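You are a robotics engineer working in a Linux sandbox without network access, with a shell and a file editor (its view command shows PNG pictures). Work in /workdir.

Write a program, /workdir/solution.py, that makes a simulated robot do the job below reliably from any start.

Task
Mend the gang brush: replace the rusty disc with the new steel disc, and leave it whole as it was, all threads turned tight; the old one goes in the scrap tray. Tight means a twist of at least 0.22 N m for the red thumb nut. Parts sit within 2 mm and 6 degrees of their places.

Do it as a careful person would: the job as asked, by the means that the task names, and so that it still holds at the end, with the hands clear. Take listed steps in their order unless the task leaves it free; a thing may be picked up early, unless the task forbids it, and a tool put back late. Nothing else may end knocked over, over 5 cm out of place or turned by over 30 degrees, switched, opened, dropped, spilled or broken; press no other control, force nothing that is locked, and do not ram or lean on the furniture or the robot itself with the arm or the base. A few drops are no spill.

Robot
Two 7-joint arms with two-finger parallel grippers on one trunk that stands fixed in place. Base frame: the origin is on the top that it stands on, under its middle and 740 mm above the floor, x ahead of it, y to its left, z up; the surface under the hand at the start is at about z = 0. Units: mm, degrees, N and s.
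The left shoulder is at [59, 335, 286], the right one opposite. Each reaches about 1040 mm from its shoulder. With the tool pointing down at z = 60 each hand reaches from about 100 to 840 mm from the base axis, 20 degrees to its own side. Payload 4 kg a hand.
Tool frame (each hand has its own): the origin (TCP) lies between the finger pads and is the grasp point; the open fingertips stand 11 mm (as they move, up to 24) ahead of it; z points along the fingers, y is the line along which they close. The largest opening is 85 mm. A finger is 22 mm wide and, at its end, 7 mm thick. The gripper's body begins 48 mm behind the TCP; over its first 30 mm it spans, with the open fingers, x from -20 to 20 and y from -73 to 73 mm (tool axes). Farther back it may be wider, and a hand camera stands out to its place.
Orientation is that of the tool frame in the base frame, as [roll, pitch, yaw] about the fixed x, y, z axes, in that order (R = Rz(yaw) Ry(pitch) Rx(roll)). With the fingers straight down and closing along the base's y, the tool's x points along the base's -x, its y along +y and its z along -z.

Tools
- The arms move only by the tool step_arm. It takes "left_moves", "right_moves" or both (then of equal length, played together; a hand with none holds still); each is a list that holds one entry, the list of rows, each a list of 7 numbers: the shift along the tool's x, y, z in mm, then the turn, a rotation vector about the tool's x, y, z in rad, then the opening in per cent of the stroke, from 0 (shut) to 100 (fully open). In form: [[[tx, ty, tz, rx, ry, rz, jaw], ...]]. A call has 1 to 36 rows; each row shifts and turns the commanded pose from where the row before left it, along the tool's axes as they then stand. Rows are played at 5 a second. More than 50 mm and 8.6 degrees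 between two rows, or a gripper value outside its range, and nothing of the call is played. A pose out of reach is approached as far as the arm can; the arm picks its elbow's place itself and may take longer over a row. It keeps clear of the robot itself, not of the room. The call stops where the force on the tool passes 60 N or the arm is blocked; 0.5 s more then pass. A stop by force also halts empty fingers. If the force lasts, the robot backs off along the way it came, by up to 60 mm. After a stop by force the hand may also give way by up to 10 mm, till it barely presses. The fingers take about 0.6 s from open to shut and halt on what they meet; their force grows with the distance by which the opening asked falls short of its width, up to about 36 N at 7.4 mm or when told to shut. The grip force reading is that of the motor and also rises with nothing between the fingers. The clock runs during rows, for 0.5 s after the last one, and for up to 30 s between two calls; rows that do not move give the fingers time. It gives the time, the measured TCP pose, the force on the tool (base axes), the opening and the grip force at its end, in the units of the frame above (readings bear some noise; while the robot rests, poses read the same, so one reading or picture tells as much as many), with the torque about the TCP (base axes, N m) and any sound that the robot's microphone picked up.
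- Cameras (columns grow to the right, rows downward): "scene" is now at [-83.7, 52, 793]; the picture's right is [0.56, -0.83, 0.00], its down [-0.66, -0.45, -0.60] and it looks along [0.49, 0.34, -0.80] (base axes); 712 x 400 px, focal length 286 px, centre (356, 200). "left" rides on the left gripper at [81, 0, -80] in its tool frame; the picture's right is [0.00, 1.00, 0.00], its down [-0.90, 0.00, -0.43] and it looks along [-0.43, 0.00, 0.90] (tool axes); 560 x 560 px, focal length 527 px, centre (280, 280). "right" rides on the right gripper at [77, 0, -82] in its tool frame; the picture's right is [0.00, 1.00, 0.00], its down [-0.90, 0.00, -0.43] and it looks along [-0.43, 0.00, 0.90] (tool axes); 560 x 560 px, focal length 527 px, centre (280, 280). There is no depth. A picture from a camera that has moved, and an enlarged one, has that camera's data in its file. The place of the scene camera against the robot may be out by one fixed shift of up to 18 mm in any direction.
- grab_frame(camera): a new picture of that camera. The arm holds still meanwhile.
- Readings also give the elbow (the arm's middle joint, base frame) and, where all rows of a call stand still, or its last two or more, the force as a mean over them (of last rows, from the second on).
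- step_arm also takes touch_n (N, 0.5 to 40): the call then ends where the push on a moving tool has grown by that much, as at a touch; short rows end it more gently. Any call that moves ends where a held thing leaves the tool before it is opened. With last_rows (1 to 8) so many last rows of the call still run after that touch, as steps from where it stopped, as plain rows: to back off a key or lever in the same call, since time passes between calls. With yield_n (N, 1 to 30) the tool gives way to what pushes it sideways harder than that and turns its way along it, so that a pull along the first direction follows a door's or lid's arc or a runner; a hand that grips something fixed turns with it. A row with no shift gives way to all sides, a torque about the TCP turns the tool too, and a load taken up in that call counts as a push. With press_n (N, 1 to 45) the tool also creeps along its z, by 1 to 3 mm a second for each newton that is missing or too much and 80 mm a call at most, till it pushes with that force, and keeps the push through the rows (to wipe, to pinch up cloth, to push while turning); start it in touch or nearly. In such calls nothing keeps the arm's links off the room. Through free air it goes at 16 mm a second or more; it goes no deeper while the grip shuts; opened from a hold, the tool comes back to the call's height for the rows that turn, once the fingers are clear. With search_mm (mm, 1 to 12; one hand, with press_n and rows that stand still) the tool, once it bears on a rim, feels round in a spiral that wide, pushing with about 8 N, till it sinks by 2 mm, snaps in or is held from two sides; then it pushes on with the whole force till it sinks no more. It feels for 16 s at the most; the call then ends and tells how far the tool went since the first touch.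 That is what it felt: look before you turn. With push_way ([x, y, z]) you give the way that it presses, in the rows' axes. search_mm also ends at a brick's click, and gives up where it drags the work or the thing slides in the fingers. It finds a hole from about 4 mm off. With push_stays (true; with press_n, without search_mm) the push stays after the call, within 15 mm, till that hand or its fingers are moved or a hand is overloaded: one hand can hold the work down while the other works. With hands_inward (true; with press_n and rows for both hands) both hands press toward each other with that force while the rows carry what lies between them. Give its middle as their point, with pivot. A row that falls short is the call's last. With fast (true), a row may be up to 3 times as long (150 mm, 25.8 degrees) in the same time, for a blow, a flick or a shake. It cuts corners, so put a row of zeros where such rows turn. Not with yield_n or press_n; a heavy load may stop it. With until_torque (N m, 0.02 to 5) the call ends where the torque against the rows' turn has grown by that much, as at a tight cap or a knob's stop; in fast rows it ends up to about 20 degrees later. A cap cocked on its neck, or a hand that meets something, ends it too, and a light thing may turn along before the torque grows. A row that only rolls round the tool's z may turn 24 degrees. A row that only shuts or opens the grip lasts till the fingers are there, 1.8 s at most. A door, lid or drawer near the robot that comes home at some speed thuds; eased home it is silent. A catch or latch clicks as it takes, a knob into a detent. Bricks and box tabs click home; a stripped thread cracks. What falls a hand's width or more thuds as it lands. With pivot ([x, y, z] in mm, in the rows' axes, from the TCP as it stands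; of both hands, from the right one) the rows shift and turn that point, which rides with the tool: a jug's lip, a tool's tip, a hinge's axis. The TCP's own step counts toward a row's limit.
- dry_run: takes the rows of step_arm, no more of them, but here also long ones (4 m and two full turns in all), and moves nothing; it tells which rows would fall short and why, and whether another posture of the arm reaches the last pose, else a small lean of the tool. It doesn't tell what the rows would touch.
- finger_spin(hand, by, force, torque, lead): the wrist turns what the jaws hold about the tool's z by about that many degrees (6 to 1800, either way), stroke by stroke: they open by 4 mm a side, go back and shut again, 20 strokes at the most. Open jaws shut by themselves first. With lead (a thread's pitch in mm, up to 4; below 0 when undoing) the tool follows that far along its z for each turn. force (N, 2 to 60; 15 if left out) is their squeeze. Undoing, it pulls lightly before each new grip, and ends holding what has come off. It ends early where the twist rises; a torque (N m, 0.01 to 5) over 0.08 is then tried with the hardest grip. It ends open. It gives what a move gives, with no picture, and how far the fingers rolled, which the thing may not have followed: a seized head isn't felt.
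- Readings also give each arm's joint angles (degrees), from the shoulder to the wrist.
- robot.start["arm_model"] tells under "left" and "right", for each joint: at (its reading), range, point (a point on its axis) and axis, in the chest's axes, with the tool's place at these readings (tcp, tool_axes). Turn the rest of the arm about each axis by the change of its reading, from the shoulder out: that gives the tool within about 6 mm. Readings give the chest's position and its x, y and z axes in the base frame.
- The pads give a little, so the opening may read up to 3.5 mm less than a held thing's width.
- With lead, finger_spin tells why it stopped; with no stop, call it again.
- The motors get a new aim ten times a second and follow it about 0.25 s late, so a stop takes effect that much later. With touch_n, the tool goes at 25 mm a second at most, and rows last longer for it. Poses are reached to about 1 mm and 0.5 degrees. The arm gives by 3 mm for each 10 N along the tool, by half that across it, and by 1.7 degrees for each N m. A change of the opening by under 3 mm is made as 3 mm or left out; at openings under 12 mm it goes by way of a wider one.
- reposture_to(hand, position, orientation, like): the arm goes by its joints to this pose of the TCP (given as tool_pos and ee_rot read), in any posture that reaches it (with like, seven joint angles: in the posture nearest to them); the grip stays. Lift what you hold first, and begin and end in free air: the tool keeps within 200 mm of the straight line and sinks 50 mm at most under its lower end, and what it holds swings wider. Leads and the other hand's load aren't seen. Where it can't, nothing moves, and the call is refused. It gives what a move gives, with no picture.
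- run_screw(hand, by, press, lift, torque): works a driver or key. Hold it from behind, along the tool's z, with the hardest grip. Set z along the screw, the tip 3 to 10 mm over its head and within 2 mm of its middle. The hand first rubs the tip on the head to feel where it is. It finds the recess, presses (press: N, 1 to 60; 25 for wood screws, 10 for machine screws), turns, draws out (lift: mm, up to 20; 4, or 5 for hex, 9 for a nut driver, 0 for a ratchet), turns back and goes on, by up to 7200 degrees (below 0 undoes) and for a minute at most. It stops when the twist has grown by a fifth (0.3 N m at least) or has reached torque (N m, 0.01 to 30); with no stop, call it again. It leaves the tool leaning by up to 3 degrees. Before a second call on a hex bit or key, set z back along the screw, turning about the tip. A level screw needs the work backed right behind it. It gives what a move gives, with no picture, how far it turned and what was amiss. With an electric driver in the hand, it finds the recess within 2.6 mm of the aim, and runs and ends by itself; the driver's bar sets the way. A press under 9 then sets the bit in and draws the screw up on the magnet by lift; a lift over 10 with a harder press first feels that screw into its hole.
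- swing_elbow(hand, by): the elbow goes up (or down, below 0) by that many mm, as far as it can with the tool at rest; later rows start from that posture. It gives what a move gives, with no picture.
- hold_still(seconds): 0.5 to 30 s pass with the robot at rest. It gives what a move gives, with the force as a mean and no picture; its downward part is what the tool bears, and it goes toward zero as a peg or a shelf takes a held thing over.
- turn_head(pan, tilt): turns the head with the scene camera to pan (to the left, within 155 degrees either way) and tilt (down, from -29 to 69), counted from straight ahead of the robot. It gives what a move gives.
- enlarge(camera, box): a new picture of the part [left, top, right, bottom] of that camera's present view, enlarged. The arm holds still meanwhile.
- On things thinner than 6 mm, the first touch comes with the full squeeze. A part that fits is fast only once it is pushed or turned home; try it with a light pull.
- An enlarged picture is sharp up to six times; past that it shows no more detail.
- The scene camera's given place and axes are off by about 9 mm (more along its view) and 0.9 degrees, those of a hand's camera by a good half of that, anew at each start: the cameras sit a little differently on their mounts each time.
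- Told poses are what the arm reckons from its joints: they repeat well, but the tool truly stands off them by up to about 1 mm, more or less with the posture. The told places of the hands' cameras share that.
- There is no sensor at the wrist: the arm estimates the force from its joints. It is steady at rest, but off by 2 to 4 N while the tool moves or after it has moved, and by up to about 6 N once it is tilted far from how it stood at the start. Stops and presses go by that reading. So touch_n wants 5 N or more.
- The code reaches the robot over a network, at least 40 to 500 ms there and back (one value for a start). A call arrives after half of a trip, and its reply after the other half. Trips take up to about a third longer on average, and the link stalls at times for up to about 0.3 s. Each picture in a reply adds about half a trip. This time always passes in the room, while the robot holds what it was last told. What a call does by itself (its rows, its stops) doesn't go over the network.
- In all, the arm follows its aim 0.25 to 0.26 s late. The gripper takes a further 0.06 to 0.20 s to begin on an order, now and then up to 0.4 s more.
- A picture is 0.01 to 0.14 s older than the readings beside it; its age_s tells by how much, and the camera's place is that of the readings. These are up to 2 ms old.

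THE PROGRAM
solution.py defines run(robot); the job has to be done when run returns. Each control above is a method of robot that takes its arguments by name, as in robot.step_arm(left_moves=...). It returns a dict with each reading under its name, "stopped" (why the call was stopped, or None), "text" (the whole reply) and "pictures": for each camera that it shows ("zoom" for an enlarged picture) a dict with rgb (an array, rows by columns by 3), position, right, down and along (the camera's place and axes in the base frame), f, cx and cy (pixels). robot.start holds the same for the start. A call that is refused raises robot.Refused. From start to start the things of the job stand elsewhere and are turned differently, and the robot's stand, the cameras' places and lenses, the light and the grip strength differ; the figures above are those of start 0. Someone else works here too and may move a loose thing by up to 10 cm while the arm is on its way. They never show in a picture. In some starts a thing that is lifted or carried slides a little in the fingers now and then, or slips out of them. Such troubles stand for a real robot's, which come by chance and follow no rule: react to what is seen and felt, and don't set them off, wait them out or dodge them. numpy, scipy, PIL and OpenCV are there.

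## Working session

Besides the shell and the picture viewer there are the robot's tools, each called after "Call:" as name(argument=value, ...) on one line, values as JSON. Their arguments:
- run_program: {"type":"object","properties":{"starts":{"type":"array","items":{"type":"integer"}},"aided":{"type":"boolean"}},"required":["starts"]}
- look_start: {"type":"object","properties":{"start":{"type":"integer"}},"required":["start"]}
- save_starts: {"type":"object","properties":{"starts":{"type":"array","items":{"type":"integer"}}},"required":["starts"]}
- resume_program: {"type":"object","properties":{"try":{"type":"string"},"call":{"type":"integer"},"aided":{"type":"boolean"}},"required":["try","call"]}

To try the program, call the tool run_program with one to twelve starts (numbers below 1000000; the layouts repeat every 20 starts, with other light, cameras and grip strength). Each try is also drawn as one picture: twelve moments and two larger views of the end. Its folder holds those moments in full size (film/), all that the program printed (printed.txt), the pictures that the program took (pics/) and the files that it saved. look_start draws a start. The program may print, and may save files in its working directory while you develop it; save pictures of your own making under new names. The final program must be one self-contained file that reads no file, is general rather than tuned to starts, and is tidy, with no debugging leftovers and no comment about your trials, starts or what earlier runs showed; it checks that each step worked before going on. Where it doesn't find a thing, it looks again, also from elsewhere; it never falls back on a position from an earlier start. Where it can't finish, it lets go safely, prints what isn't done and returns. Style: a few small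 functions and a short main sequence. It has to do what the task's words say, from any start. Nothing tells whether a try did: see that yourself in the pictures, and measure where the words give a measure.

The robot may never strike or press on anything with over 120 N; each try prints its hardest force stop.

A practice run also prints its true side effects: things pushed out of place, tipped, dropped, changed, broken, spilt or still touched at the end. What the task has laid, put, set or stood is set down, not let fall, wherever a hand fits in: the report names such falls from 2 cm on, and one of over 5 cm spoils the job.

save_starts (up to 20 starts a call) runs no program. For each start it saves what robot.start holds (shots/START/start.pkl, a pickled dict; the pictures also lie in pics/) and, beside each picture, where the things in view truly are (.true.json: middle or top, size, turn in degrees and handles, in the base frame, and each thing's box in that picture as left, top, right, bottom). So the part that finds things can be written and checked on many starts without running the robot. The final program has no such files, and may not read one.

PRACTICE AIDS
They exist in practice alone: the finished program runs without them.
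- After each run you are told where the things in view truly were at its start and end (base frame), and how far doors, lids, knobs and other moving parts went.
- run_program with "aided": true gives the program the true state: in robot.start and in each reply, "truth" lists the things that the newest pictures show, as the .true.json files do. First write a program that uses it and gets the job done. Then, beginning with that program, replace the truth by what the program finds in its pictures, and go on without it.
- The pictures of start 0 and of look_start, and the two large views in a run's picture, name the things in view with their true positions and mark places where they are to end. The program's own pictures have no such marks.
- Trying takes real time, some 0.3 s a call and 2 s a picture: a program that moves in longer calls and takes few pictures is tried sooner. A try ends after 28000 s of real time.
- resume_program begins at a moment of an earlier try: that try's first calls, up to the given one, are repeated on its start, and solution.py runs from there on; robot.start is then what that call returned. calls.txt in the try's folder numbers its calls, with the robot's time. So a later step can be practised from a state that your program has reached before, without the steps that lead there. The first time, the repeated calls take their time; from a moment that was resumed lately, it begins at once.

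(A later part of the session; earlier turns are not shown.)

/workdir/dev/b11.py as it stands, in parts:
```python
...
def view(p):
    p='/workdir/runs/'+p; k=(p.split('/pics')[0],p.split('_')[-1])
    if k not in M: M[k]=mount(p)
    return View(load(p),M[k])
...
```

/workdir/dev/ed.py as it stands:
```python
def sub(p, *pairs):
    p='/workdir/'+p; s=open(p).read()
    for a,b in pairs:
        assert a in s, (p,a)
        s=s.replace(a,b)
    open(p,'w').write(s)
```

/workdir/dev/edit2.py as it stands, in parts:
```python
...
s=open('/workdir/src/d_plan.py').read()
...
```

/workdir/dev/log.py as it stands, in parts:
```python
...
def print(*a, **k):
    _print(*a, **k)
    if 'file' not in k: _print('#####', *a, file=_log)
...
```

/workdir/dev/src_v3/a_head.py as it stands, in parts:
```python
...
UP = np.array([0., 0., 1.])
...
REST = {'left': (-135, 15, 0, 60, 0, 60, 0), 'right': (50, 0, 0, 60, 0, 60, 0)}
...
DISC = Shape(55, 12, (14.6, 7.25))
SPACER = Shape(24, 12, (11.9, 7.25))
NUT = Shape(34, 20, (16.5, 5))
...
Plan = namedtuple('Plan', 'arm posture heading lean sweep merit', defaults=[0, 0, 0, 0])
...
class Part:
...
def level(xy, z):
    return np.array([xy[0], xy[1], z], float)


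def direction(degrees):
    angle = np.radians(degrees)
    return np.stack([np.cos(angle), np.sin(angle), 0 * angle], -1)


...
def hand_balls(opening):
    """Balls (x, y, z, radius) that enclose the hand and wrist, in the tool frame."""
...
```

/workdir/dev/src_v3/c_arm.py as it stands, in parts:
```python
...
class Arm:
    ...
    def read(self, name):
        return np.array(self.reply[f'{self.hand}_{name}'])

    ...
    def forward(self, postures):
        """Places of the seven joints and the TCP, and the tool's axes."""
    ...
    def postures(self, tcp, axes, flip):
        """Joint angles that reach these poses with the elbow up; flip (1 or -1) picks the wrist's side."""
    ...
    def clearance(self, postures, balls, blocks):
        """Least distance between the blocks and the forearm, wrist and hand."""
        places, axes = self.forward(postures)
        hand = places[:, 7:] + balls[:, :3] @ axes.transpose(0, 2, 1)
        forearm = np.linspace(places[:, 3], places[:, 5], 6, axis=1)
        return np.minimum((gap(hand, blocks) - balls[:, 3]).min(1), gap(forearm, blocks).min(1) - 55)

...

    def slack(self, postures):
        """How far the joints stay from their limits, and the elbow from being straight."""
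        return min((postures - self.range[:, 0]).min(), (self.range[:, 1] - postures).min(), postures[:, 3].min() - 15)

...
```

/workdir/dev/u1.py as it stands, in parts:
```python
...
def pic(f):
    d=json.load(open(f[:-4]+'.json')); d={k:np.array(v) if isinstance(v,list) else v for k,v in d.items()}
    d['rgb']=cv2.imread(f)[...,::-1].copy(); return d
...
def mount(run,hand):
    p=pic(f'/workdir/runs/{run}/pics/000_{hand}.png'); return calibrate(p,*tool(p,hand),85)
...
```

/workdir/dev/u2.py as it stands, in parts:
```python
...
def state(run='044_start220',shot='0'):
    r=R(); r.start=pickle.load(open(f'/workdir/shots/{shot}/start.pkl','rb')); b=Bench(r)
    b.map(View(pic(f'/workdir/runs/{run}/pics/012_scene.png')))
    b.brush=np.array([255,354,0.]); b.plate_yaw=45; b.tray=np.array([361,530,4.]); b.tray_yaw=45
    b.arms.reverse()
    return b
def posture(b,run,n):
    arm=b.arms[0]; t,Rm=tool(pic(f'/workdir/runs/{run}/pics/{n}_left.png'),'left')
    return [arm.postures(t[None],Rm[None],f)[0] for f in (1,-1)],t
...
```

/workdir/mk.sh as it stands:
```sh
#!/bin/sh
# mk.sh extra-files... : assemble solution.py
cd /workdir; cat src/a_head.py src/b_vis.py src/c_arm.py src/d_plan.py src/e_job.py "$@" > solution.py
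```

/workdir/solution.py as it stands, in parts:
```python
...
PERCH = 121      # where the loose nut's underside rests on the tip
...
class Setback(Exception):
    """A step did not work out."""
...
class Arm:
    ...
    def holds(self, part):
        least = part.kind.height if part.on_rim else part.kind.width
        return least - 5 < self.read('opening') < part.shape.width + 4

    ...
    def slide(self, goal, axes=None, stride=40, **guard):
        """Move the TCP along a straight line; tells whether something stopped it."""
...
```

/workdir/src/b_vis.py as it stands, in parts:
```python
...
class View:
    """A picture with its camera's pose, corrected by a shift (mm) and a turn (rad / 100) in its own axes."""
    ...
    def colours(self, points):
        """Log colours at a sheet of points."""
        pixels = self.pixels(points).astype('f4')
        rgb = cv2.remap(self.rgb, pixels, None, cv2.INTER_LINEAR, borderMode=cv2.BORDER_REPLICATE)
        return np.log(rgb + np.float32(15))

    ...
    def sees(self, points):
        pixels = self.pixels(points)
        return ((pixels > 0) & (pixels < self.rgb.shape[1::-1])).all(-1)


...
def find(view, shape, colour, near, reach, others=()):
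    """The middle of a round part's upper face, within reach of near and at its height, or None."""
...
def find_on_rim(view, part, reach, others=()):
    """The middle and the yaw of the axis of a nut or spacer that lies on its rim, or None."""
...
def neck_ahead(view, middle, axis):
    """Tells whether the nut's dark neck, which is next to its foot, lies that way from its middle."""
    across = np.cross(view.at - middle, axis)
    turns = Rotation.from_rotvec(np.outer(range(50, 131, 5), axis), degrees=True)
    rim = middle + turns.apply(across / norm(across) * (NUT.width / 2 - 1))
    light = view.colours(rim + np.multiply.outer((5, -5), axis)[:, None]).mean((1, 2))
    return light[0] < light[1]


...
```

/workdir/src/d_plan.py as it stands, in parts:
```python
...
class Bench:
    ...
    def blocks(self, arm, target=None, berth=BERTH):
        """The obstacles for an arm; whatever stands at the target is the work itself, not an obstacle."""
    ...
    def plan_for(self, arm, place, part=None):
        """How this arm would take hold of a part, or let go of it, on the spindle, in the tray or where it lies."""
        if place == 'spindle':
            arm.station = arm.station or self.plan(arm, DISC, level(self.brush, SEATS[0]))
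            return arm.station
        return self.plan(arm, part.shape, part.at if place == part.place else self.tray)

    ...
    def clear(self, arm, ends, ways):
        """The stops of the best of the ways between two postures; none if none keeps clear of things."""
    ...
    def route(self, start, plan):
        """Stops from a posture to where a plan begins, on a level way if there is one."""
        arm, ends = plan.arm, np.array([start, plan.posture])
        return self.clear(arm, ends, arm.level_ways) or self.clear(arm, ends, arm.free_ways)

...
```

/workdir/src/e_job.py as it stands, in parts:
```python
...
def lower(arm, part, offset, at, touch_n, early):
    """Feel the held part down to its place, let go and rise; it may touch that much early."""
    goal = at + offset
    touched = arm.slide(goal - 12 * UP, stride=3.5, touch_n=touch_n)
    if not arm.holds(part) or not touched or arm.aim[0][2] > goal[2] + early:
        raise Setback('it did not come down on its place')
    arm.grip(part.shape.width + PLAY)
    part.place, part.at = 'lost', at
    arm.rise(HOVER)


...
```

```bash
cd /workdir && cp -r src dev/src_v4 && cat > dev/edit9.py <<'E'
from ed import sub
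sub('src/c_arm.py',('''    def slack(self, postures):''','''    def high_ways(self, start, end):
        """Ways between two postures that go straight up, across at some height, and straight down."""
        places, axes = self.forward(np.array([start, end]))
        for height in range(260, 600, 40):
            tcp = np.maximum(places[:, 7], (-np.inf, -np.inf, height))
            first, last = (self.postures(tcp, axes, np.sign(posture[5]))[i] for i, posture in enumerate((start, end)))
            if self.slack(np.array([first, last])) > 0:
                yield np.array([start, first, last, end])

    def slack(self, postures):'''))
sub('src/d_plan.py',('''        return self.clear(arm, ends, arm.level_ways) or self.clear(arm, ends, arm.free_ways)''',
'''        found = (self.clear(arm, ends, ways) for ways in (arm.level_ways, arm.free_ways, arm.high_ways))
        return next(filter(None, found), [])'''))
E
python - <<'E'
import sys; sys.path.insert(0,'dev')
exec(open('dev/edit9.py').read())
E
sh mk.sh && cd dev && cat > u3.py <<'E'
from u2 import *
b=state(); arm=b.arms[0]
b.parts=[Part('nut',NUT,'red',112,'bench',np.array([510,490,0.])),Part('s',DISC,'grey',100,'bench',np.array([148,230,0.])),Part('sp',SPACER,'grey',88,'bench',np.array([9,191,0.])),Part('b',DISC,'brass',76,'bench',np.array([272,-89,0.]))]
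st=b.plan_for(arm,'spindle'); rest=Plan(arm,np.array(REST['left']))
balls=np.vstack([hand_balls(85), (0, 0, 0, DISC.width / 2)])
for n in (597,654,670,687):
    qs,t=posture(b,'044_start220',n)
    for q in qs:
        for pl in (rest,st):
            r=b.route(q,pl); s=np.array([q]+r)
            print(n,q.round(),len(r), r and arm.forward(s)[0][:,7].round().tolist(), r and arm.clearance(np.linspace(s[:-1],s[1:],30,axis=1).reshape(-1,7),balls,b.blocks(arm)).min().round())
E
python u3.py; cd ..; tail -150 runs/039_start185/log.txt | head -5 | cut -c1-220; grep -n -B12 -m1 "finger_spin.*lead=1.5\|'lead': 1.5" runs/039_start185/log.txt | cut -c1-220; cat dev/log.py | head -50
```

```text
597 [  84.   45.    0.   78.   17.   94. -158.] 0 [] []
597 [  84.   45.    0.   78.   17.   94. -158.] 4 [[189.0, -41.0, 179.0], [142.0, 12.0, 157.0], [168.0, 165.0, 203.0], [225.0, 310.0, 235.0], [255.0, 347.0, 180.0]] 11.0
597 [  84.   45.    0.   78. -163.  -94.   22.] 0 [] []
597 [  84.   45.    0.   78. -163.  -94.   22.] 0 [] []
654 [  83.   45.    0.   77.   23.   92. -150.] 0 [] []
654 [  83.   45.    0.   77.   23.   92. -150.] 3 [[224.0, -59.0, 179.0], [64.0, -72.0, 227.0], [196.0, 388.0, 268.0], [255.0, 347.0, 180.0]] 10.0
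654 [  83.   45.    0.   77. -157.  -92.   30.] 0 [] []
654 [  83.   45.    0.   77. -157.  -92.   30.] 0 [] []
670 [  91.   40.    0.   86.   34.   79. -136.] 0 [] []
670 [  91.   40.    0.   86.   34.   79. -136.] 4 [[220.0, -94.0, 179.0], [125.0, -7.0, 156.0], [157.0, 114.0, 156.0], [235.0, 242.0, 170.0], [255.0, 347.0, 180.0]] 3.0
670 [  91.   40.    0.   86. -146.  -79.   44.] 0 [] []
670 [  91.   40.    0.   86. -146.  -79.   44.] 0 [] []
687 [  87.   41.    0.   86.   36.   77. -133.] 0 [] []
687 [  87.   41.    0.   86.   36.   77. -133.] 3 [[259.0, -95.0, 179.0], [257.0, -61.0, 483.0], [282.0, 326.0, 297.0], [255.0, 347.0, 180.0]] 14.0
687 [  87.   41.    0.   86. -144.  -77.   47.] 0 [] []
687 [  87.   41.    0.   86. -144.  -77.   47.] 0 [] []
617 1273.7 (1198) repo r stroke>travel [111.9 211.9 180.9] F [-0.6  0.  -1.7] o 45.4 q [  85   38    1   76    0   66 -142]
618 1275.8 (1199) repo r stroke>travel [111.7 212.1 181.4] F [-0.8 -2.  -0.3] o 45.4 q [  84   38    0   76    0   66 -121]
619 1277.8 (1200) repo r stroke>travel [111.6 211.8 180.5] F [0.2 0.3 0.6] o 45.4 q [ 84  38   0  76   0  66 -99]
620 1279.8 (1202) repo r stroke>travel [111.6 211.9 180.2] F [0.2 0.1 1. ] o 45.4 q [ 84  38   0  76   0  66 -78]
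621 1281.8 (1203) repo r stroke>travel [111.3 212.3 180.4] F [ 0.5  0.2 -0.3] o 45.4 q [ 84  38  -1  76   1  66 -57]


# ======== development harness
import time as _time, traceback as _tb, sys as _sys
_run, _find = run, find
_log = open('log.txt', 'w', buffering=1)
np.set_printoptions(precision=1, suppress=True, linewidth=200)
def _say(*a): print(*a, file=_log)
def find(view, shape, colour, near, reach, others=()):
    r = _find(view, shape, colour, near, reach, others)
    _say('      find', shape.width, colour, near, reach, '->', r if r is None else (r - near)[:2], '%.2f' % _score[0]); return r
class _Robot:
    def __init__(s, r): s.r = r; s.start = r.start; s.Refused = r.Refused; s.n = 0; s.t0 = _time.time(); s.known = {}
    def __getattr__(s, name):
        def f(**k):
            s.n += 1
            if _time.time() - s.t0 > 2400: raise RuntimeError('practice time limit')
            fr = _sys._getframe(1); who = []
            while fr and fr.f_code.co_name != 'run': who.append(fr.f_code.co_name); fr = fr.f_back
            who = [w for w in who if w not in ('call', 'slide', 'view', 'shift', 'carry', 'swing', 'unscrew', 'fasten', 'run_down')][::-1]
            try: r = getattr(s.r, name)(**k)
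            except s.Refused as e: _say(s.n, name, 'REFUSED', e, np.array(k.get('position')), np.array(k.get('like'))); raise
            h = k.get('hand') or k.get('camera') or ('left' if 'left_moves' in k else 'right')
            if name == 'grab_frame':
                t = [(x['name'][:8], *[round(c) for c in x['centre']], x.get('tilt')) for x in r.get('truth') or [] if 'centre' in x and any(w in x['name'] for w in ('disc', 'nut', 'spacer', 'tray'))]
                _say(s.n, 'pic', h, '>'.join(who), *[x for x in t if s.known.get(x) is None]); s.known.update({x: 1 for x in t})
            elif h in ('left', 'right') and 'time_s' in r:
                g = lambda n: np.array(r[f'{h}_{n}'])
                _say(s.n, r['time_s'], '(%d)' % (_time.time() - s.t0), name[:4], h[0], '>'.join(who), g('tool_pos'), 'F', g('wrist_force'), 'o', g('opening'),
                     'q', g('joint angles').round().astype(int), *(['rolled', r.get('fingers rolled'), r.get('strokes')] if name == 'finger_spin' else []),
                     *(['STOP', r['stopped'].replace('the force on the tool changed by as much as was asked', 'touch').split('; the commanded')[0]] if r['stopped'] else []),
                     *['!!' + l for l in r['text'].split('\n') if l.strip() and not l.startswith(('left_', 'right_', 'chest', 'head', 'time_s', 'stopped', 'hardest', 'stops so', 'fingers rolled', 'strokes', 'taken')) and 'f, cx' not in l and 'joints allow' not in l])
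            return r
        return f
_print = print
def print(*a, **k):
    _print(*a, **k)
    if 'file' not in k: _print('#####', *a, file=_log)
def run(robot):
    try: _run(_Robot(robot))
    except Exception: _say(_tb.format_exc()); _print(_tb.format_exc()[-600:])
```

```bash
cd /workdir && python - <<'E'
import sys; sys.path.insert(0,'dev')
from ed import sub
sub('src/c_arm.py',('''        """Ways between two postures that go straight up, across at some height, and straight down."""
        places, axes = self.forward(np.array([start, end]))
        for height in range(260, 600, 40):
            tcp = np.maximum(places[:, 7], (-np.inf, -np.inf, height))
            first, last = (self.postures(tcp, axes, np.sign(posture[5]))[i] for i, posture in enumerate((start, end)))
            if self.slack(np.array([first, last])) > 0:
                yield np.array([start, first, last, end])
''','''        """Ways between two postures that go straight up, across with the arm as it is or drawn in, and down."""
        places, axes = self.forward(np.array([start, end]))
        for height in range(180, 600, 40):
            tcp = np.maximum(places[:, 7], (-np.inf, -np.inf, height))
            raised = np.array([self.postures(tcp, axes, np.sign(q[5]))[i] for i, q in enumerate((start, end))])
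            drawn_in = raised.copy()
            drawn_in[:, 1:4] = -20, 0, 90
            if self.slack(raised) > 0:
                yield np.array([start, *raised, end])
                yield np.array([start, raised[0], *drawn_in, raised[1], end])
'''))
E
sh mk.sh; cd dev; python u3.py; cd ..; grep -h -B1 -A3 "thread_on>lower" runs/03[89]*/log.txt | grep -A1 "touch" | grep -B1 " o 4[4-7]" | grep touch | awk '{print}' | cut -c1-120 | head -30
```

```text
597 [  84.   45.    0.   78.   17.   94. -158.] 5 [[189.0, -41.0, 179.0], [188.0, -42.0, 220.0], [168.0, 139.0, 496.0], [-213.0, 606.0, 590.0], [-384.0, 778.0, 555.0], [-385.0, 777.0, 555.0]] 16.0
597 [  84.   45.    0.   78.   17.   94. -158.] 4 [[189.0, -41.0, 179.0], [142.0, 12.0, 157.0], [168.0, 165.0, 203.0], [225.0, 310.0, 235.0], [255.0, 347.0, 180.0]] 11.0
597 [  84.   45.    0.   78. -163.  -94.   22.] 5 [[190.0, -41.0, 179.0], [189.0, -41.0, 260.0], [166.0, 169.0, 493.0], [-213.0, 606.0, 590.0], [-384.0, 778.0, 555.0], [-385.0, 777.0, 555.0]] 16.0
597 [  84.   45.    0.   78. -163.  -94.   22.] 0 [] []
654 [  83.   45.    0.   77.   23.   92. -150.] 5 [[224.0, -59.0, 179.0], [222.0, -59.0, 220.0], [201.0, 131.0, 509.0], [-213.0, 606.0, 590.0], [-384.0, 778.0, 555.0], [-385.0, 777.0, 555.0]] 13.0
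654 [  83.   45.    0.   77.   23.   92. -150.] 3 [[224.0, -59.0, 179.0], [64.0, -72.0, 227.0], [196.0, 388.0, 268.0], [255.0, 347.0, 180.0]] 10.0
654 [  83.   45.    0.   77. -157.  -92.   30.] 5 [[225.0, -59.0, 180.0], [224.0, -59.0, 260.0], [198.0, 160.0, 505.0], [-213.0, 606.0, 590.0], [-384.0, 778.0, 555.0], [-385.0, 777.0, 555.0]] 13.0
654 [  83.   45.    0.   77. -157.  -92.   30.] 0 [] []
670 [  91.   40.    0.   86.   34.   79. -136.] 5 [[220.0, -94.0, 179.0], [219.0, -94.0, 300.0], [223.0, 106.0, 539.0], [-213.0, 606.0, 590.0], [-384.0, 778.0, 555.0], [-385.0, 777.0, 555.0]] 19.0
670 [  91.   40.    0.   86.   34.   79. -136.] 4 [[220.0, -94.0, 179.0], [125.0, -7.0, 156.0], [157.0, 114.0, 156.0], [235.0, 242.0, 170.0], [255.0, 347.0, 180.0]] 3.0
670 [  91.   40.    0.   86. -146.  -79.   44.] 0 [] []
670 [  91.   40.    0.   86. -146.  -79.   44.] 0 [] []
687 [  87.   41.    0.   86.   36.   77. -133.] 5 [[259.0, -95.0, 179.0], [258.0, -94.0, 300.0], [247.0, 110.0, 547.0], [-213.0, 606.0, 590.0], [-384.0, 778.0, 555.0], [-385.0, 777.0, 555.0]] 14.0
687 [  87.   41.    0.   86.   36.   77. -133.] 3 [[259.0, -95.0, 179.0], [257.0, -61.0, 483.0], [282.0, 326.0, 297.0], [255.0, 347.0, 180.0]] 14.0
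687 [  87.   41.    0.   86. -144.  -77.   47.] 0 [] []
687 [  87.   41.    0.   86. -144.  -77.   47.] 0 [] []
445 948.1 (898) step l thread_on>lower [259.9 347.1 152.1] F [-2.5  0.7  1.1] o 32.8 q [  23   27    1  122   18   68 -1
446 869.2 (908) step r thread_on>lower [228.4 315.  152.4] F [-2.6  0.6  0.7] o 33.6 q [ 57  63  -4  43 -36  84 108] STO
446 880.7 (873) step l thread_on>lower [405.2 490.1 151.8] F [-0.5 -0.5  0.9] o 32.8 q [  -6   43    1   88   22   83 -1
616 1213.3 (1123) step r thread_on>lower [194.6 282.7 151.8] F [-0.8 -3.2  0.1] o 33.6 q [ 61  68  -3  33 -32  99 119] S
520 1000.2 (1002) step r thread_on>lower [154.4 240.8 151.8] F [-0.5  2.4 -2.1] o 33.6 q [ 61  38  -1  99 120 -44 -66] S
448 902.2 (911) step l thread_on>lower [254.9 363.8 152.2] F [-1.7 -3.1  3.2] o 32.8 q [-48  24   3 131 151 -62 -17] STO
559 1007.8 (961) step l thread_on>lower [329.  414.8 152.5] F [-1.6 -1.3  0.2] o 32.9 q [  18   27    2  122   35   62 -
467 924.9 (963) step r thread_on>lower [193.6 281.2 152.3] F [-1.3 -1.6  4.6] o 32.8 q [ 61  61   2  48 -39  88 118] STO
500 984.4 (950) step l thread_on>lower [254.4 362.9 152.3] F [-0.4  0.2  1.8] o 33.6 q [-49  23   2 131 152 -62 -18] STO
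438 926.7 (897) step r thread_on>lower [227.9 314.6 152. ] F [1.1 0.5 0. ] o 32.9 q [ 57  63  -4  43 -36  84 108] STOP s
567 1153.8 (1178) step l thread_on>lower [191.  288.7 151.8] F [ 2.4 -0.2  1.5] o 33.6 q [-16  23   2 132 164 -64 -10] S
545 1105.0 (1074) step r thread_on>lower [119.7 204.5 151.8] F [-1.2 -1.5  2.1] o 33.9 q [ 61  34  -3 109 115 -39 -61] S
557 1146.9 (1122) step r thread_on>lower [193.2 279.7 151.9] F [-1.   1.1  0.6] o 33.2 q [ 57  55  -5  61 -37  75 113] S
694 1415.9 (1439) step r thread_on>lower [188.7 274.2 152. ] F [ 0.1 -0.2 -0.7] o 33.5 q [ 60  39  -4  96 -59  37 104] S
537 1127.9 (1071) step l thread_on>lower [190.7 288.4 152.4] F [1.  0.3 1.3] o 32.8 q [-16  23   1 132 164 -64 -10] STOP
564 1101.1 (1164) step r thread_on>lower [193.  282.8 152.2] F [-1.5  0.3 -1.3] o 33.9 q [ 61  68  -3  33 -32  99 118] S
530 999.0 (968) step r thread_on>lower [153.4 240.9 153.3] F [-3.8 -1.1 -1. ] o 33.8 q [ 61  38  -1  99 121 -44 -67] STO
450 1067.7 (969) step l thread_on>lower [254.3 363.1 152.4] F [2.  1.1 0.8] o 32.8 q [-48  23   3 131 151 -62 -17] STOP 
494 1064.9 (1060) step r thread_on>lower [192.7 281.2 152. ] F [ 1.2 -0.1 -0.6] o 33.2 q [ 60  61   0  49 -38  88 117] S
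```

```bash
cd /workdir/dev && cat > u4.py <<'E'
from u1 import *
def prof(view, middle, axis):
    across = np.cross(view.at - middle, axis)
    turns = Rotation.from_rotvec(np.outer(range(50, 131, 5), axis), degrees=True)
    rim = middle + turns.apply(across / norm(across) * (NUT.width / 2 - 1))
    hs=np.arange(-9,10)
    l=view.colours(rim + np.multiply.outer(hs, axis)[:, None]).mean((1, 2))
    return hs[l.argmin()], round(float(l[hs<0].min()-l[hs>0].min()),2)
def scan(run,lo,hi,near=None,mx=6):
    ms={h:mount(run,h) for h in ('left','right')}; k=0
    for f in sorted(glob.glob(f'/workdir/runs/{run}/pics/*t.png')):
        n=int(os.path.basename(f)[:3]); h=f[:-4].split('_')[-1]
        if not lo<=n<=hi: continue
        v=View(pic(f),ms[h])
        if near is None:
            below=level(v.at,20)
            if v.at[2]>250:
                near=find(v,NUT,'red',below,12)
            continue
        d=norm((v.at-near)[:2])/(v.at[2]-near[2])
        if not(.33<d<.9) or not v.sees(near): continue
        t=find(v,NUT,'red',near,10)
        if t is None: continue
        print(run,n,'slant %.2f'%d,(t-near)[:2].round(1),'old',neck_ahead(v,t-10*UP,UP),'new',prof(v,t-10*UP,UP)); k+=1
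        if k>=mx: break
scan('044_start216',286,640,np.array([357.5,343.4,20]),12)
for s in (212,213,214,215,217,218,219,220,221,222,223): scan(f'044_start{s}',200,700,mx=3)
run='/workdir/runs/030_start111'
for p in sorted(glob.glob(run+'/pics/*t.png')):
    n=int(os.path.basename(p)[:3])
    if n<497: continue
    v=View(pic(p)); part=Part('nut',NUT,'red',112,'lost',np.array([280,170,0.]),True)
    r=find_on_rim(v,part,170)
    if r: print(n,v.at.round(),r[0].round(1),round(r[1]),neck_ahead(v,r[0],direction(r[1])),prof(v,r[0],direction(r[1])))
E
timeout 100 python u4.py; grep -c "turn_over" ../runs/*/log.txt | grep -v ":0"
```

```text
044_start216 290 slant 0.62 [-3.7 -2.5] old False new (np.int64(7), 0.38)
044_start216 398 slant 0.39 [-1.2  0.4] old False new (np.int64(9), 0.18)
044_start212 503 slant 0.45 [ 2.5 -9.3] old False new (np.int64(-6), -0.08)
044_start212 505 slant 0.38 [ 2.1 -9.8] old False new (np.int64(-2), -0.01)
502 [159. 104. 291.] [296.8 151.9  17. ] 104 True (np.int64(5), 0.95)
515 [240. 176. 291.] [300.8 160.5  17. ] 99 True (np.int64(5), 0.45)
517 [344. 304. 291.] [298.1 159.   17. ] 6 True (np.int64(-3), -0.04)
519 [324. 203. 291.] [299.  160.4  17. ] 101 True (np.int64(5), 0.57)
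541 [175. -25. 291.] [290.8 153.7  17. ] 104 True (np.int64(4), 1.04)
549 [290. 147. 291.] [290.2 160.9  17. ] 99 True (np.int64(5), 1.15)
561 [315. 195. 290.] [291.6 154.9  17. ] 101 True (np.int64(5), 0.72)
569 [270.  12. 291.] [291.9 152.6  17. ] 107 False (np.int64(-9), -0.12)
679 [329. 233. 290.] [299.3 160.4  17. ] 101 True (np.int64(5), 0.84)
681 [295. 139. 291.] [299.4 163.3  17. ] 101 True (np.int64(5), 0.63)
688 [310. 333. 291.] [298.7 159.3  17. ] 9 True (np.int64(4), 0.0)
698 [241.   0. 291.] [303. 164.  17.] 180 True (np.int64(-3), -0.01)
712 [400. 257. 290.] [297.1 159.5  17. ] 108 True (np.int64(4), 0.6)
728 [413. 349. 291.] [297. 159.  17.] 180 False (np.int64(1), 0.05)
../runs/032_start111/log.txt:184
../runs/033_start111/log.txt:53
../runs/036_start167/log.txt:54
../runs/043_start208/log.txt:40
```

```bash
cd /workdir/dev && cat > u5.py <<'E'
from u1 import *
def prof(view, middle, axis):
    across = np.cross(view.at - middle, axis)
    turns = Rotation.from_rotvec(np.outer(range(50, 131, 5), axis), degrees=True)
    rim = middle + turns.apply(across / norm(across) * (NUT.width / 2 - 1))
    hs=np.arange(-8,9)
    l=view.colours(rim + np.multiply.outer(hs, axis)[:, None]).mean((1, 2))
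    return int(hs[l.argmin()]), round(float(l[hs<0].min()-l[hs>0].min()),2)
B={5:(113,212),15:(148,247),11:(219,318),12:(396,495)}
B.update({k:(184,283) for k in (1,4,6,7,8,9,14,19)}); B.update({k:(255,354) for k in (0,10,13,16,17)}); B.update({k:(325,424) for k in (2,3,18)})
for run in sorted(glob.glob('/workdir/runs/04[04]_start*')):
    s=int(run.split('start')[1]); near=np.array([*B[s%20],132.]); out=[]
    for f in sorted(glob.glob(run+'/pics/0[1-3]*t.png')):
        v=View(pic(f)); d=norm((v.at-near)[:2])/(v.at[2]-near[2])
        if .4<d<.9 and v.sees(near) and (t:=find(v,NUT,'red',near,15)) is not None:
            out.append((round(float(d),2),bool(neck_ahead(v,t-10*UP,UP)),prof(v,t-10*UP,UP)))
    print(s,out[:3])
E
timeout 100 python u5.py; grep -n "turn_over" ../runs/036_start167/log.txt | head -4 | cut -c1-150; grep -n "#####" ../runs/036_start167/log.txt ../runs/03[23]_start111/log.txt | cut -c1-150
```

```text
200 [(0.62, True, (-3, -0.05)), (0.63, True, (-2, -0.05)), (0.48, True, (-1, -0.01))]
201 [(0.72, False, (-4, -0.16)), (0.62, False, (-5, -0.1))]
202 [(0.63, True, (-4, -0.07)), (0.64, True, (-4, -0.07)), (0.57, True, (-4, -0.06))]
203 [(0.76, False, (-8, -0.1)), (0.63, False, (-8, -0.07)), (0.78, False, (-8, -0.08))]
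204 [(0.61, True, (0, -0.0)), (0.64, True, (0, -0.04))]
205 [(0.53, False, (-5, -0.05)), (0.63, False, (-5, -0.11)), (0.47, True, (5, 0.02))]
206 [(0.69, True, (-1, -0.15)), (0.64, True, (-1, -0.11)), (0.65, True, (-2, -0.08))]
207 [(0.74, False, (-3, -0.17)), (0.64, False, (-3, -0.11))]
208 [(0.58, False, (-3, -0.09)), (0.63, False, (-3, -0.13))]
209 [(0.7, False, (-5, -0.16)), (0.64, False, (-6, -0.13))]
210 [(0.62, False, (-4, -0.08)), (0.63, False, (-4, -0.06)), (0.49, True, (-4, -0.04))]
212 [(0.59, True, (-2, -0.03)), (0.64, True, (-2, -0.03))]
213 [(0.62, False, (-6, -0.05)), (0.63, False, (-5, -0.06)), (0.78, False, (-5, -0.11))]
214 [(0.57, False, (-5, -0.1)), (0.64, False, (-5, -0.14))]
215 [(0.61, False, (-8, -0.12)), (0.64, False, (-8, -0.16))]
216 [(0.66, False, (-3, -0.15)), (0.64, False, (-2, -0.11))]
217 [(0.62, False, (-8, -0.05)), (0.63, False, (-8, -0.09)), (0.59, False, (-8, -0.09))]
218 [(0.73, True, (-3, -0.11)), (0.64, True, (-3, -0.08))]
219 [(0.61, False, (-5, -0.1)), (0.64, False, (-4, -0.12))]
220 [(0.78, False, (-6, -0.17)), (0.63, False, (-5, -0.16)), (0.44, False, (-4, -0.01))]
221 [(0.49, True, (-2, -0.05)), (0.64, True, (-2, -0.13))]
222 [(0.62, True, (-3, -0.05)), (0.63, True, (-3, -0.06)), (0.57, True, (-3, -0.04))]
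223 [(0.55, False, (-8, -0.03)), (0.64, False, (-8, -0.07)), (0.8, False, (-5, -0.15))]
275:265 702.3 (651) repo r turn_over>take>travel [211.   59.7 263.8] F [ 4.2 -3.  -0.5] o 67.6 q [ 53   0   3 141  78 -25 -44]
276:266 706.0 (653) repo r turn_over>take>travel [384.1 113.9 288. ] F [ 2.8 -0.5  1.3] o 67.6 q [ 55  12  -2 114  25  13 -70]
277:267 709.7 (656) repo r turn_over>take>travel [211.7 233.3 299.6] F [ 2.1 -2.2 -0.3] o 67.6 q [ 61  24  -2  87 -29  51 -96]
278:268 711.2 (657) repo r turn_over>take>travel [207.3 224.6 179.8] F [ 2.9 -1.3  0.1] o 67.6 q [ 62  36   0  87 -30  52 -95]
../runs/036_start167/log.txt:250:##### nut: the fingers do not hold it
../runs/036_start167/log.txt:526:##### new disc: it is not where it was
../runs/036_start167/log.txt:662:##### steel disc: the fingers do not hold it
../runs/036_start167/log.txt:715:##### nut: the fingers do not hold it
../runs/036_start167/log.txt:768:##### nut: the right hand fell short
../runs/036_start167/log.txt:977:##### The brush is mended.
../runs/032_start111/log.txt:43:##### nut: it is not where it was put
../runs/032_start111/log.txt:74:##### nut: stopped (right hand): the held thing left the tool; the commanded pose is now the measured one
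../runs/032_start111/log.txt:120:##### nut: it is not where it was put
../runs/032_start111/log.txt:143:##### nut: reposture_to was refused: it found no way there; nothing moved
../runs/032_start111/log.txt:155:##### nut: reposture_to was refused: it found no way there; nothing moved
../runs/032_start111/log.txt:167:##### nut: reposture_to was refused: it found no way there; nothing moved
../runs/032_start111/log.txt:179:##### nut: reposture_to was refused: it found no way there; nothing moved
../runs/032_start111/log.txt:191:##### nut: reposture_to was refused: it found no way there; nothing moved
../runs/032_start111/log.txt:203:##### nut: reposture_to was refused: it found no way there; nothing moved
../runs/032_start111/log.txt:215:##### nut: reposture_to was refused: it found no way there; nothing moved
../runs/032_start111/log.txt:227:##### nut: reposture_to was refused: it found no way there; nothing moved
../runs/032_start111/log.txt:239:##### nut: reposture_to was refused: it found no way there; nothing moved
../runs/032_start111/log.txt:251:##### nut: reposture_to was refused: it found no way there; nothing moved
../runs/032_start111/log.txt:263:##### nut: reposture_to was refused: it found no way there; nothing moved
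../runs/032_start111/log.txt:275:##### nut: reposture_to was refused: it found no way there; nothing moved
../runs/032_start111/log.txt:287:##### nut: reposture_to was refused: it found no way there; nothing moved
../runs/032_start111/log.txt:299:##### nut: reposture_to was refused: it found no way there; nothing moved
../runs/032_start111/log.txt:311:##### nut: reposture_to was refused: it found no way there; nothing moved
../runs/032_start111/log.txt:323:##### nut: reposture_to was refused: it found no way there; nothing moved
../runs/032_start111/log.txt:335:##### nut: reposture_to was refused: it found no way there; nothing moved
../runs/032_start111/log.txt:347:##### nut: reposture_to was refused: it found no way there; nothing moved
../runs/032_start111/log.txt:359:##### nut: reposture_to was refused: it found no way there; nothing moved
../runs/032_start111/log.txt:371:##### nut: reposture_to was refused: it found no way there; nothing moved
../runs/032_start111/log.txt:383:##### nut: reposture_to was refused: it found no way there; nothing moved
../runs/032_start111/log.txt:385:##### Not done the nut did not get to the bench Part(name='nut', kind=Shape(width=34, height=20, rings=(16.5, 5)), co
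../runs/033_start111/log.txt:43:##### nut: it is not where it was put
../runs/033_start111/log.txt:113:##### righted Part(name='nut', kind=Shape(width=34, height=20, rings=(16.5, 5)), colour='red', seat=112, place='bench
```

```bash
cd /workdir && python - <<'E'
import sys; sys.path.insert(0,'dev')
from ed import sub
sub('src/b_vis.py',('''np.multiply.outer((5, -5), axis)[:, None]).mean((1, 2))
    return light[0] < light[1]''','''np.multiply.outer(range(-8, 9), axis)[:, None]).mean((1, 2))
    return light[9:].min() < light[:8].min() - .12'''))
sub('src/e_job.py',('''    touched = arm.slide(goal - 12 * UP, stride=3.5, touch_n=touch_n)
''','''    touched = arm.slide(goal - 12 * UP, stride=3.5, touch_n=touch_n)
    if at[2] == PERCH and arm.holds(part) and arm.aim[0][2] < goal[2] - 5:
        part.upside_down = True
        raise Setback('it slides past the thread, so it is upside down')
'''))
E
sh mk.sh; awk 'length>120' solution.py | wc -l; python -c "import solution"; diff dev/clean_v4.py solution.py; sed -n 250,345p runs/036_start167/log.txt | grep -v "repo" | cut -c1-150; grep -n -i "upside" dev/*.py | grep -v "clean_\|src_" | head -5
```

```text
0
277,278c277,278
<     light = view.colours(rim + np.multiply.outer((5, -5), axis)[:, None]).mean((1, 2))
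<     return light[0] < light[1]
---
>     light = view.colours(rim + np.multiply.outer(range(-8, 9), axis)[:, None]).mean((1, 2))
>     return light[9:].min() < light[:8].min() - .12
395a396,407
>     def high_ways(self, start, end):
>         """Ways between two postures that go straight up, across with the arm as it is or drawn in, and down."""
>         places, axes = self.forward(np.array([start, end]))
>         for height in range(180, 600, 40):
>             tcp = np.maximum(places[:, 7], (-np.inf, -np.inf, height))
>             raised = np.array([self.postures(tcp, axes, np.sign(q[5]))[i] for i, q in enumerate((start, end))])
>             drawn_in = raised.copy()
>             drawn_in[:, 1:4] = -20, 0, 90
>             if self.slack(raised) > 0:
>                 yield np.array([start, *raised, end])
>                 yield np.array([start, raised[0], *drawn_in, raised[1], end])
> 
609c621,622
<         return self.clear(arm, ends, arm.level_ways) or self.clear(arm, ends, arm.free_ways)
---
>         found = (self.clear(arm, ends, ways) for ways in (arm.level_ways, arm.free_ways, arm.high_ways))
>         return next(filter(None, found), [])
798a812,814
>     if at[2] == PERCH and arm.holds(part) and arm.aim[0][2] < goal[2] - 5:
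>         part.upside_down = True
>         raise Setback('it slides past the thread, so it is upside down')
##### nut: the fingers do not hold it
245 665.5 (617) step r regroup>grip [183.6 282.4 180.4] F [-1.  -0.3 -0.9] o 45.5 q [ 69  51 -24  53  19  78  -9] !!heard: thud
246 666.5 (618) step r regroup>rise [183.6 282.4 180.4] F [-0.9 -0.4 -1. ] o 45.5 q [ 69  51 -24  53  19  78  -9]
247 667.8 (619) step r find_again>grip [183.6 282.4 180.4] F [-0.8 -0.4 -0.9] o 67.6 q [ 69  51 -24  53  19  78  -9]
251 pic right find_again>look_at ('red thum', 204, 228, 15, 163)
      find 34 red [183.4 282.8 141. ] 3 -> None -0.00
259 pic right find_again>search>look_at
      find 34 red [190. 290.  20.] 170 -> [ 14.6 -64.1] 0.62
261 pic right find_again>search>look_at
      find 34 red [204.6 225.9  20. ] 10 -> [ 0.  -0.4] 0.71
264 pic right find_again>look_at
      find 34 red [204.6 225.5  20. ] 10 -> [0.4 2.6] 0.79
269 712.7 (658) step r turn_over>take>grip [207.1 224.8 180.2] F [ 2.7 -1.4 -0.1] o 45.5 q [ 63  36   0  87 -30  52 -95]
270 713.7 (659) step r turn_over>take [208.5 223.7 180.3] F [ 1.8 -0.8  0.2] o 45.5 q [ 62  36   0  87 -30  52 -95]
271 pic right turn_over>take ('black sp', 184, 283, 94, 0)
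      find 34 red [205.1 228.1  20. ] 130 -> [ 1.  -0.3] 0.73
272 717.0 (664) step r turn_over>take [209.4 224.   77.3] F [ 2.1 -0.9  1.7] o 45.5 q [ 60  45  -4  92 -34  38 -86]
273 pic right turn_over>take ('black sp', 184, 283, 70, 0)
      find 34 red [206.  227.8  20. ] 15 -> [-0.5  0.2] 0.54
274 718.8 (666) step r turn_over>take [209.5 223.5  76.9] F [ 1.3 -0.5  1.5] o 45.5 q [ 60  45  -4  92 -34  38 -86]
275 721.6 (668) step r turn_over>take [208.7 223.2  31.3] F [ 2.3 -1.2  1.1] o 45.5 q [ 59  50  -6  93 -36  33 -83]
276 723.4 (670) step r turn_over>take>grip [208.9 223.5  31.8] F [ 2.6 -1.1  1.3] o 33.3 q [ 59  50  -6  93 -36  33 -83]
277 726.1 (673) step r turn_over>take>lift>rise [208.8 224.4 180.2] F [ 1.8 -1.2  0.4] o 33.3 q [ 63  36   0  87 -30  52 -95]
280 740.3 (695) step r turn_over>park>set_down [ 93.6 180.8  66.1] F [ 4.7 -2.7 -0.4] o 33.3 q [ 67  50   1 134  43 -58   2]
281 743.9 (700) step r turn_over>park>set_down>lower [ 92.9 181.5  28.2] F [ 5.2 -2.5  0.6] o 33.3 q [ 67  57   2 133  41 -64   6] STOP stopped in row
282 745.1 (701) step r turn_over>park>set_down>lower>grip [ 93.7 180.9  28.1] F [ 4.7 -3.3  0.9] o 52.0 q [ 67  57   2 133  41 -64   7]
283 746.8 (702) step r turn_over>park>set_down>lower>rise [ 93.4 181.7 180.8] F [ 3.9 -2.7 -0.3] o 52.0 q [ 62  28  -5 133  55 -41 -17]
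284 pic right turn_over>park>set_down ('red thum', 81, 183, 17, 90)
285 748.6 (704) step r find_again>grip [ 93.3 181.4 180.1] F [ 3.9 -2.3  0.5] o 67.1 q [ 62  29  -5 133  55 -41 -17]
289 pic right find_again>look_at
      find 34 red [183.4 282.8 141. ] 3 -> None -0.00
295 pic right find_again>search>look_at
      find 34 red [ 70. 190.  20.] 170 -> None 0.23
297 pic right find_again>search>look_at
299 pic right turn_over>look_at
301 777.3 (729) step r turn_over>take>grip [ 85.  176.7 180. ] F [ 3.1 -1.4  0. ] o 52.0 q [ 66  27   0 115 114 -39 -63]
302 778.3 (729) step r turn_over>take [ 85.1 176.7 180. ] F [ 3.1 -1.5  0. ] o 52.0 q [ 66  27   0 115 114 -39 -63]
303 pic right turn_over>take
304 780.5 (731) step r turn_over>take [ 86.3 176.   73.5] F [ 2.6 -1.8 -0.2] o 52.0 q [ 61  41  -7 118  92 -31 -33]
305 pic right turn_over>take
306 782.0 (733) step r turn_over>take [ 85.6 177.6  73.9] F [ 1.9 -1.1  0.5] o 52.0 q [ 61  41  -7 118  92 -31 -34]
307 784.6 (734) step r turn_over>take [ 85.8 177.4  29.6] F [ 2.7 -1.5  0.2] o 52.0 q [ 61  48  -8 118  81 -30 -20]
308 786.0 (736) step r turn_over>take>grip [ 85.7 177.1  29.2] F [ 3.  -1.6  0.3] o 35.1 q [ 61  48  -8 118  81 -30 -20]
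309 789.1 (739) step r turn_over>take>lift>rise [ 85.8 177.4 180.4] F [ 3.  -2.   0.1] o 35.1 q [ 65  27  -2 114 115 -38 -64]
311 795.5 (750) step r park>set_down [ 74.9 143.7  69. ] F [ 2.5 -1.4 -0.1] o 35.1 q [ 63  40  -4 125  83 -33 -23]
312 799.1 (754) step r park>set_down>lower [ 74.5 144.9  28.9] F [ 3.8 -1.5  0.7] o 35.1 q [ 64  46  -3 125  74 -35 -12] STOP stopped in row 14 (right
313 800.6 (755) step r park>set_down>lower>grip [ 75.2 144.4  29. ] F [ 3.7 -1.4 -0.3] o 52.0 q [ 63  46  -3 125  74 -35 -12]
314 802.3 (756) step r park>set_down>lower>rise [ 75.1 144.6 180.1] F [ 2.4 -2.  -0.3] o 52.0 q [ 69  23   4 121 110 -39 -57]
315 pic right park>set_down ('red thum', 67, 150, 17, 90)
317 pic right turn_over>look_at
320 813.9 (766) step r turn_over>take>grip [ 66.2 148.3 179.9] F [-0.4 -0.1  0.1] o 52.0 q [88 30 -2 92  1 59 26]
321 815.1 (767) step r turn_over>take [ 67.6 148.5 179.5] F [-0.2  0.7 -0.3] o 52.0 q [88 30 -2 91  1 59 26]
322 pic right turn_over>take
323 817.1 (769) step r turn_over>take [ 67.8 149.4  72. ] F [ 0.1 -0.7 -0.4] o 52.0 q [88 39 -2 98  2 43 26]
324 pic right turn_over>take
325 818.6 (771) step r turn_over>take [ 68.6 148.2  71.8] F [ 0.  -0.5 -0.8] o 52.0 q [87 39 -2 98  2 43 26]
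326 821.4 (773) step r turn_over>take [ 67.6 148.6  27. ] F [-0.2 -0.1  0.5] o 52.0 q [ 88  44  -1 100   2  37  26]
327 823.1 (774) step r turn_over>take>grip [ 67.6 148.6  27.1] F [-0.1 -0.1  0.7] o 33.5 q [ 88  44  -1 100   2  37  26]
328 826.1 (778) step r turn_over>take>lift>rise [ 68.  148.3 179.9] F [-0.1 -1.2 -0.4] o 33.5 q [88 30 -2 91  1 59 27]
dev/e1.py:13: ("again = 0 if part.on_rim or part.upside_down else LEAN","again = 0 if part.on_rim else LEAN"))
dev/e1.py:20:    part.on_rim, part.upside_down = part.upside_down, False
dev/edit4.py:10:    upside_down: bool = False
dev/edit4.py:61:        again = 0 if part.on_rim or part.upside_down else LEAN
dev/edit4.py:118:    part.on_rim = part.upside_down = False
```

```bash
cd /workdir && cp solution.py dev/clean_v5.py && grep -c -i -E "harness|truth|open\(" solution.py
```

```text
0
```

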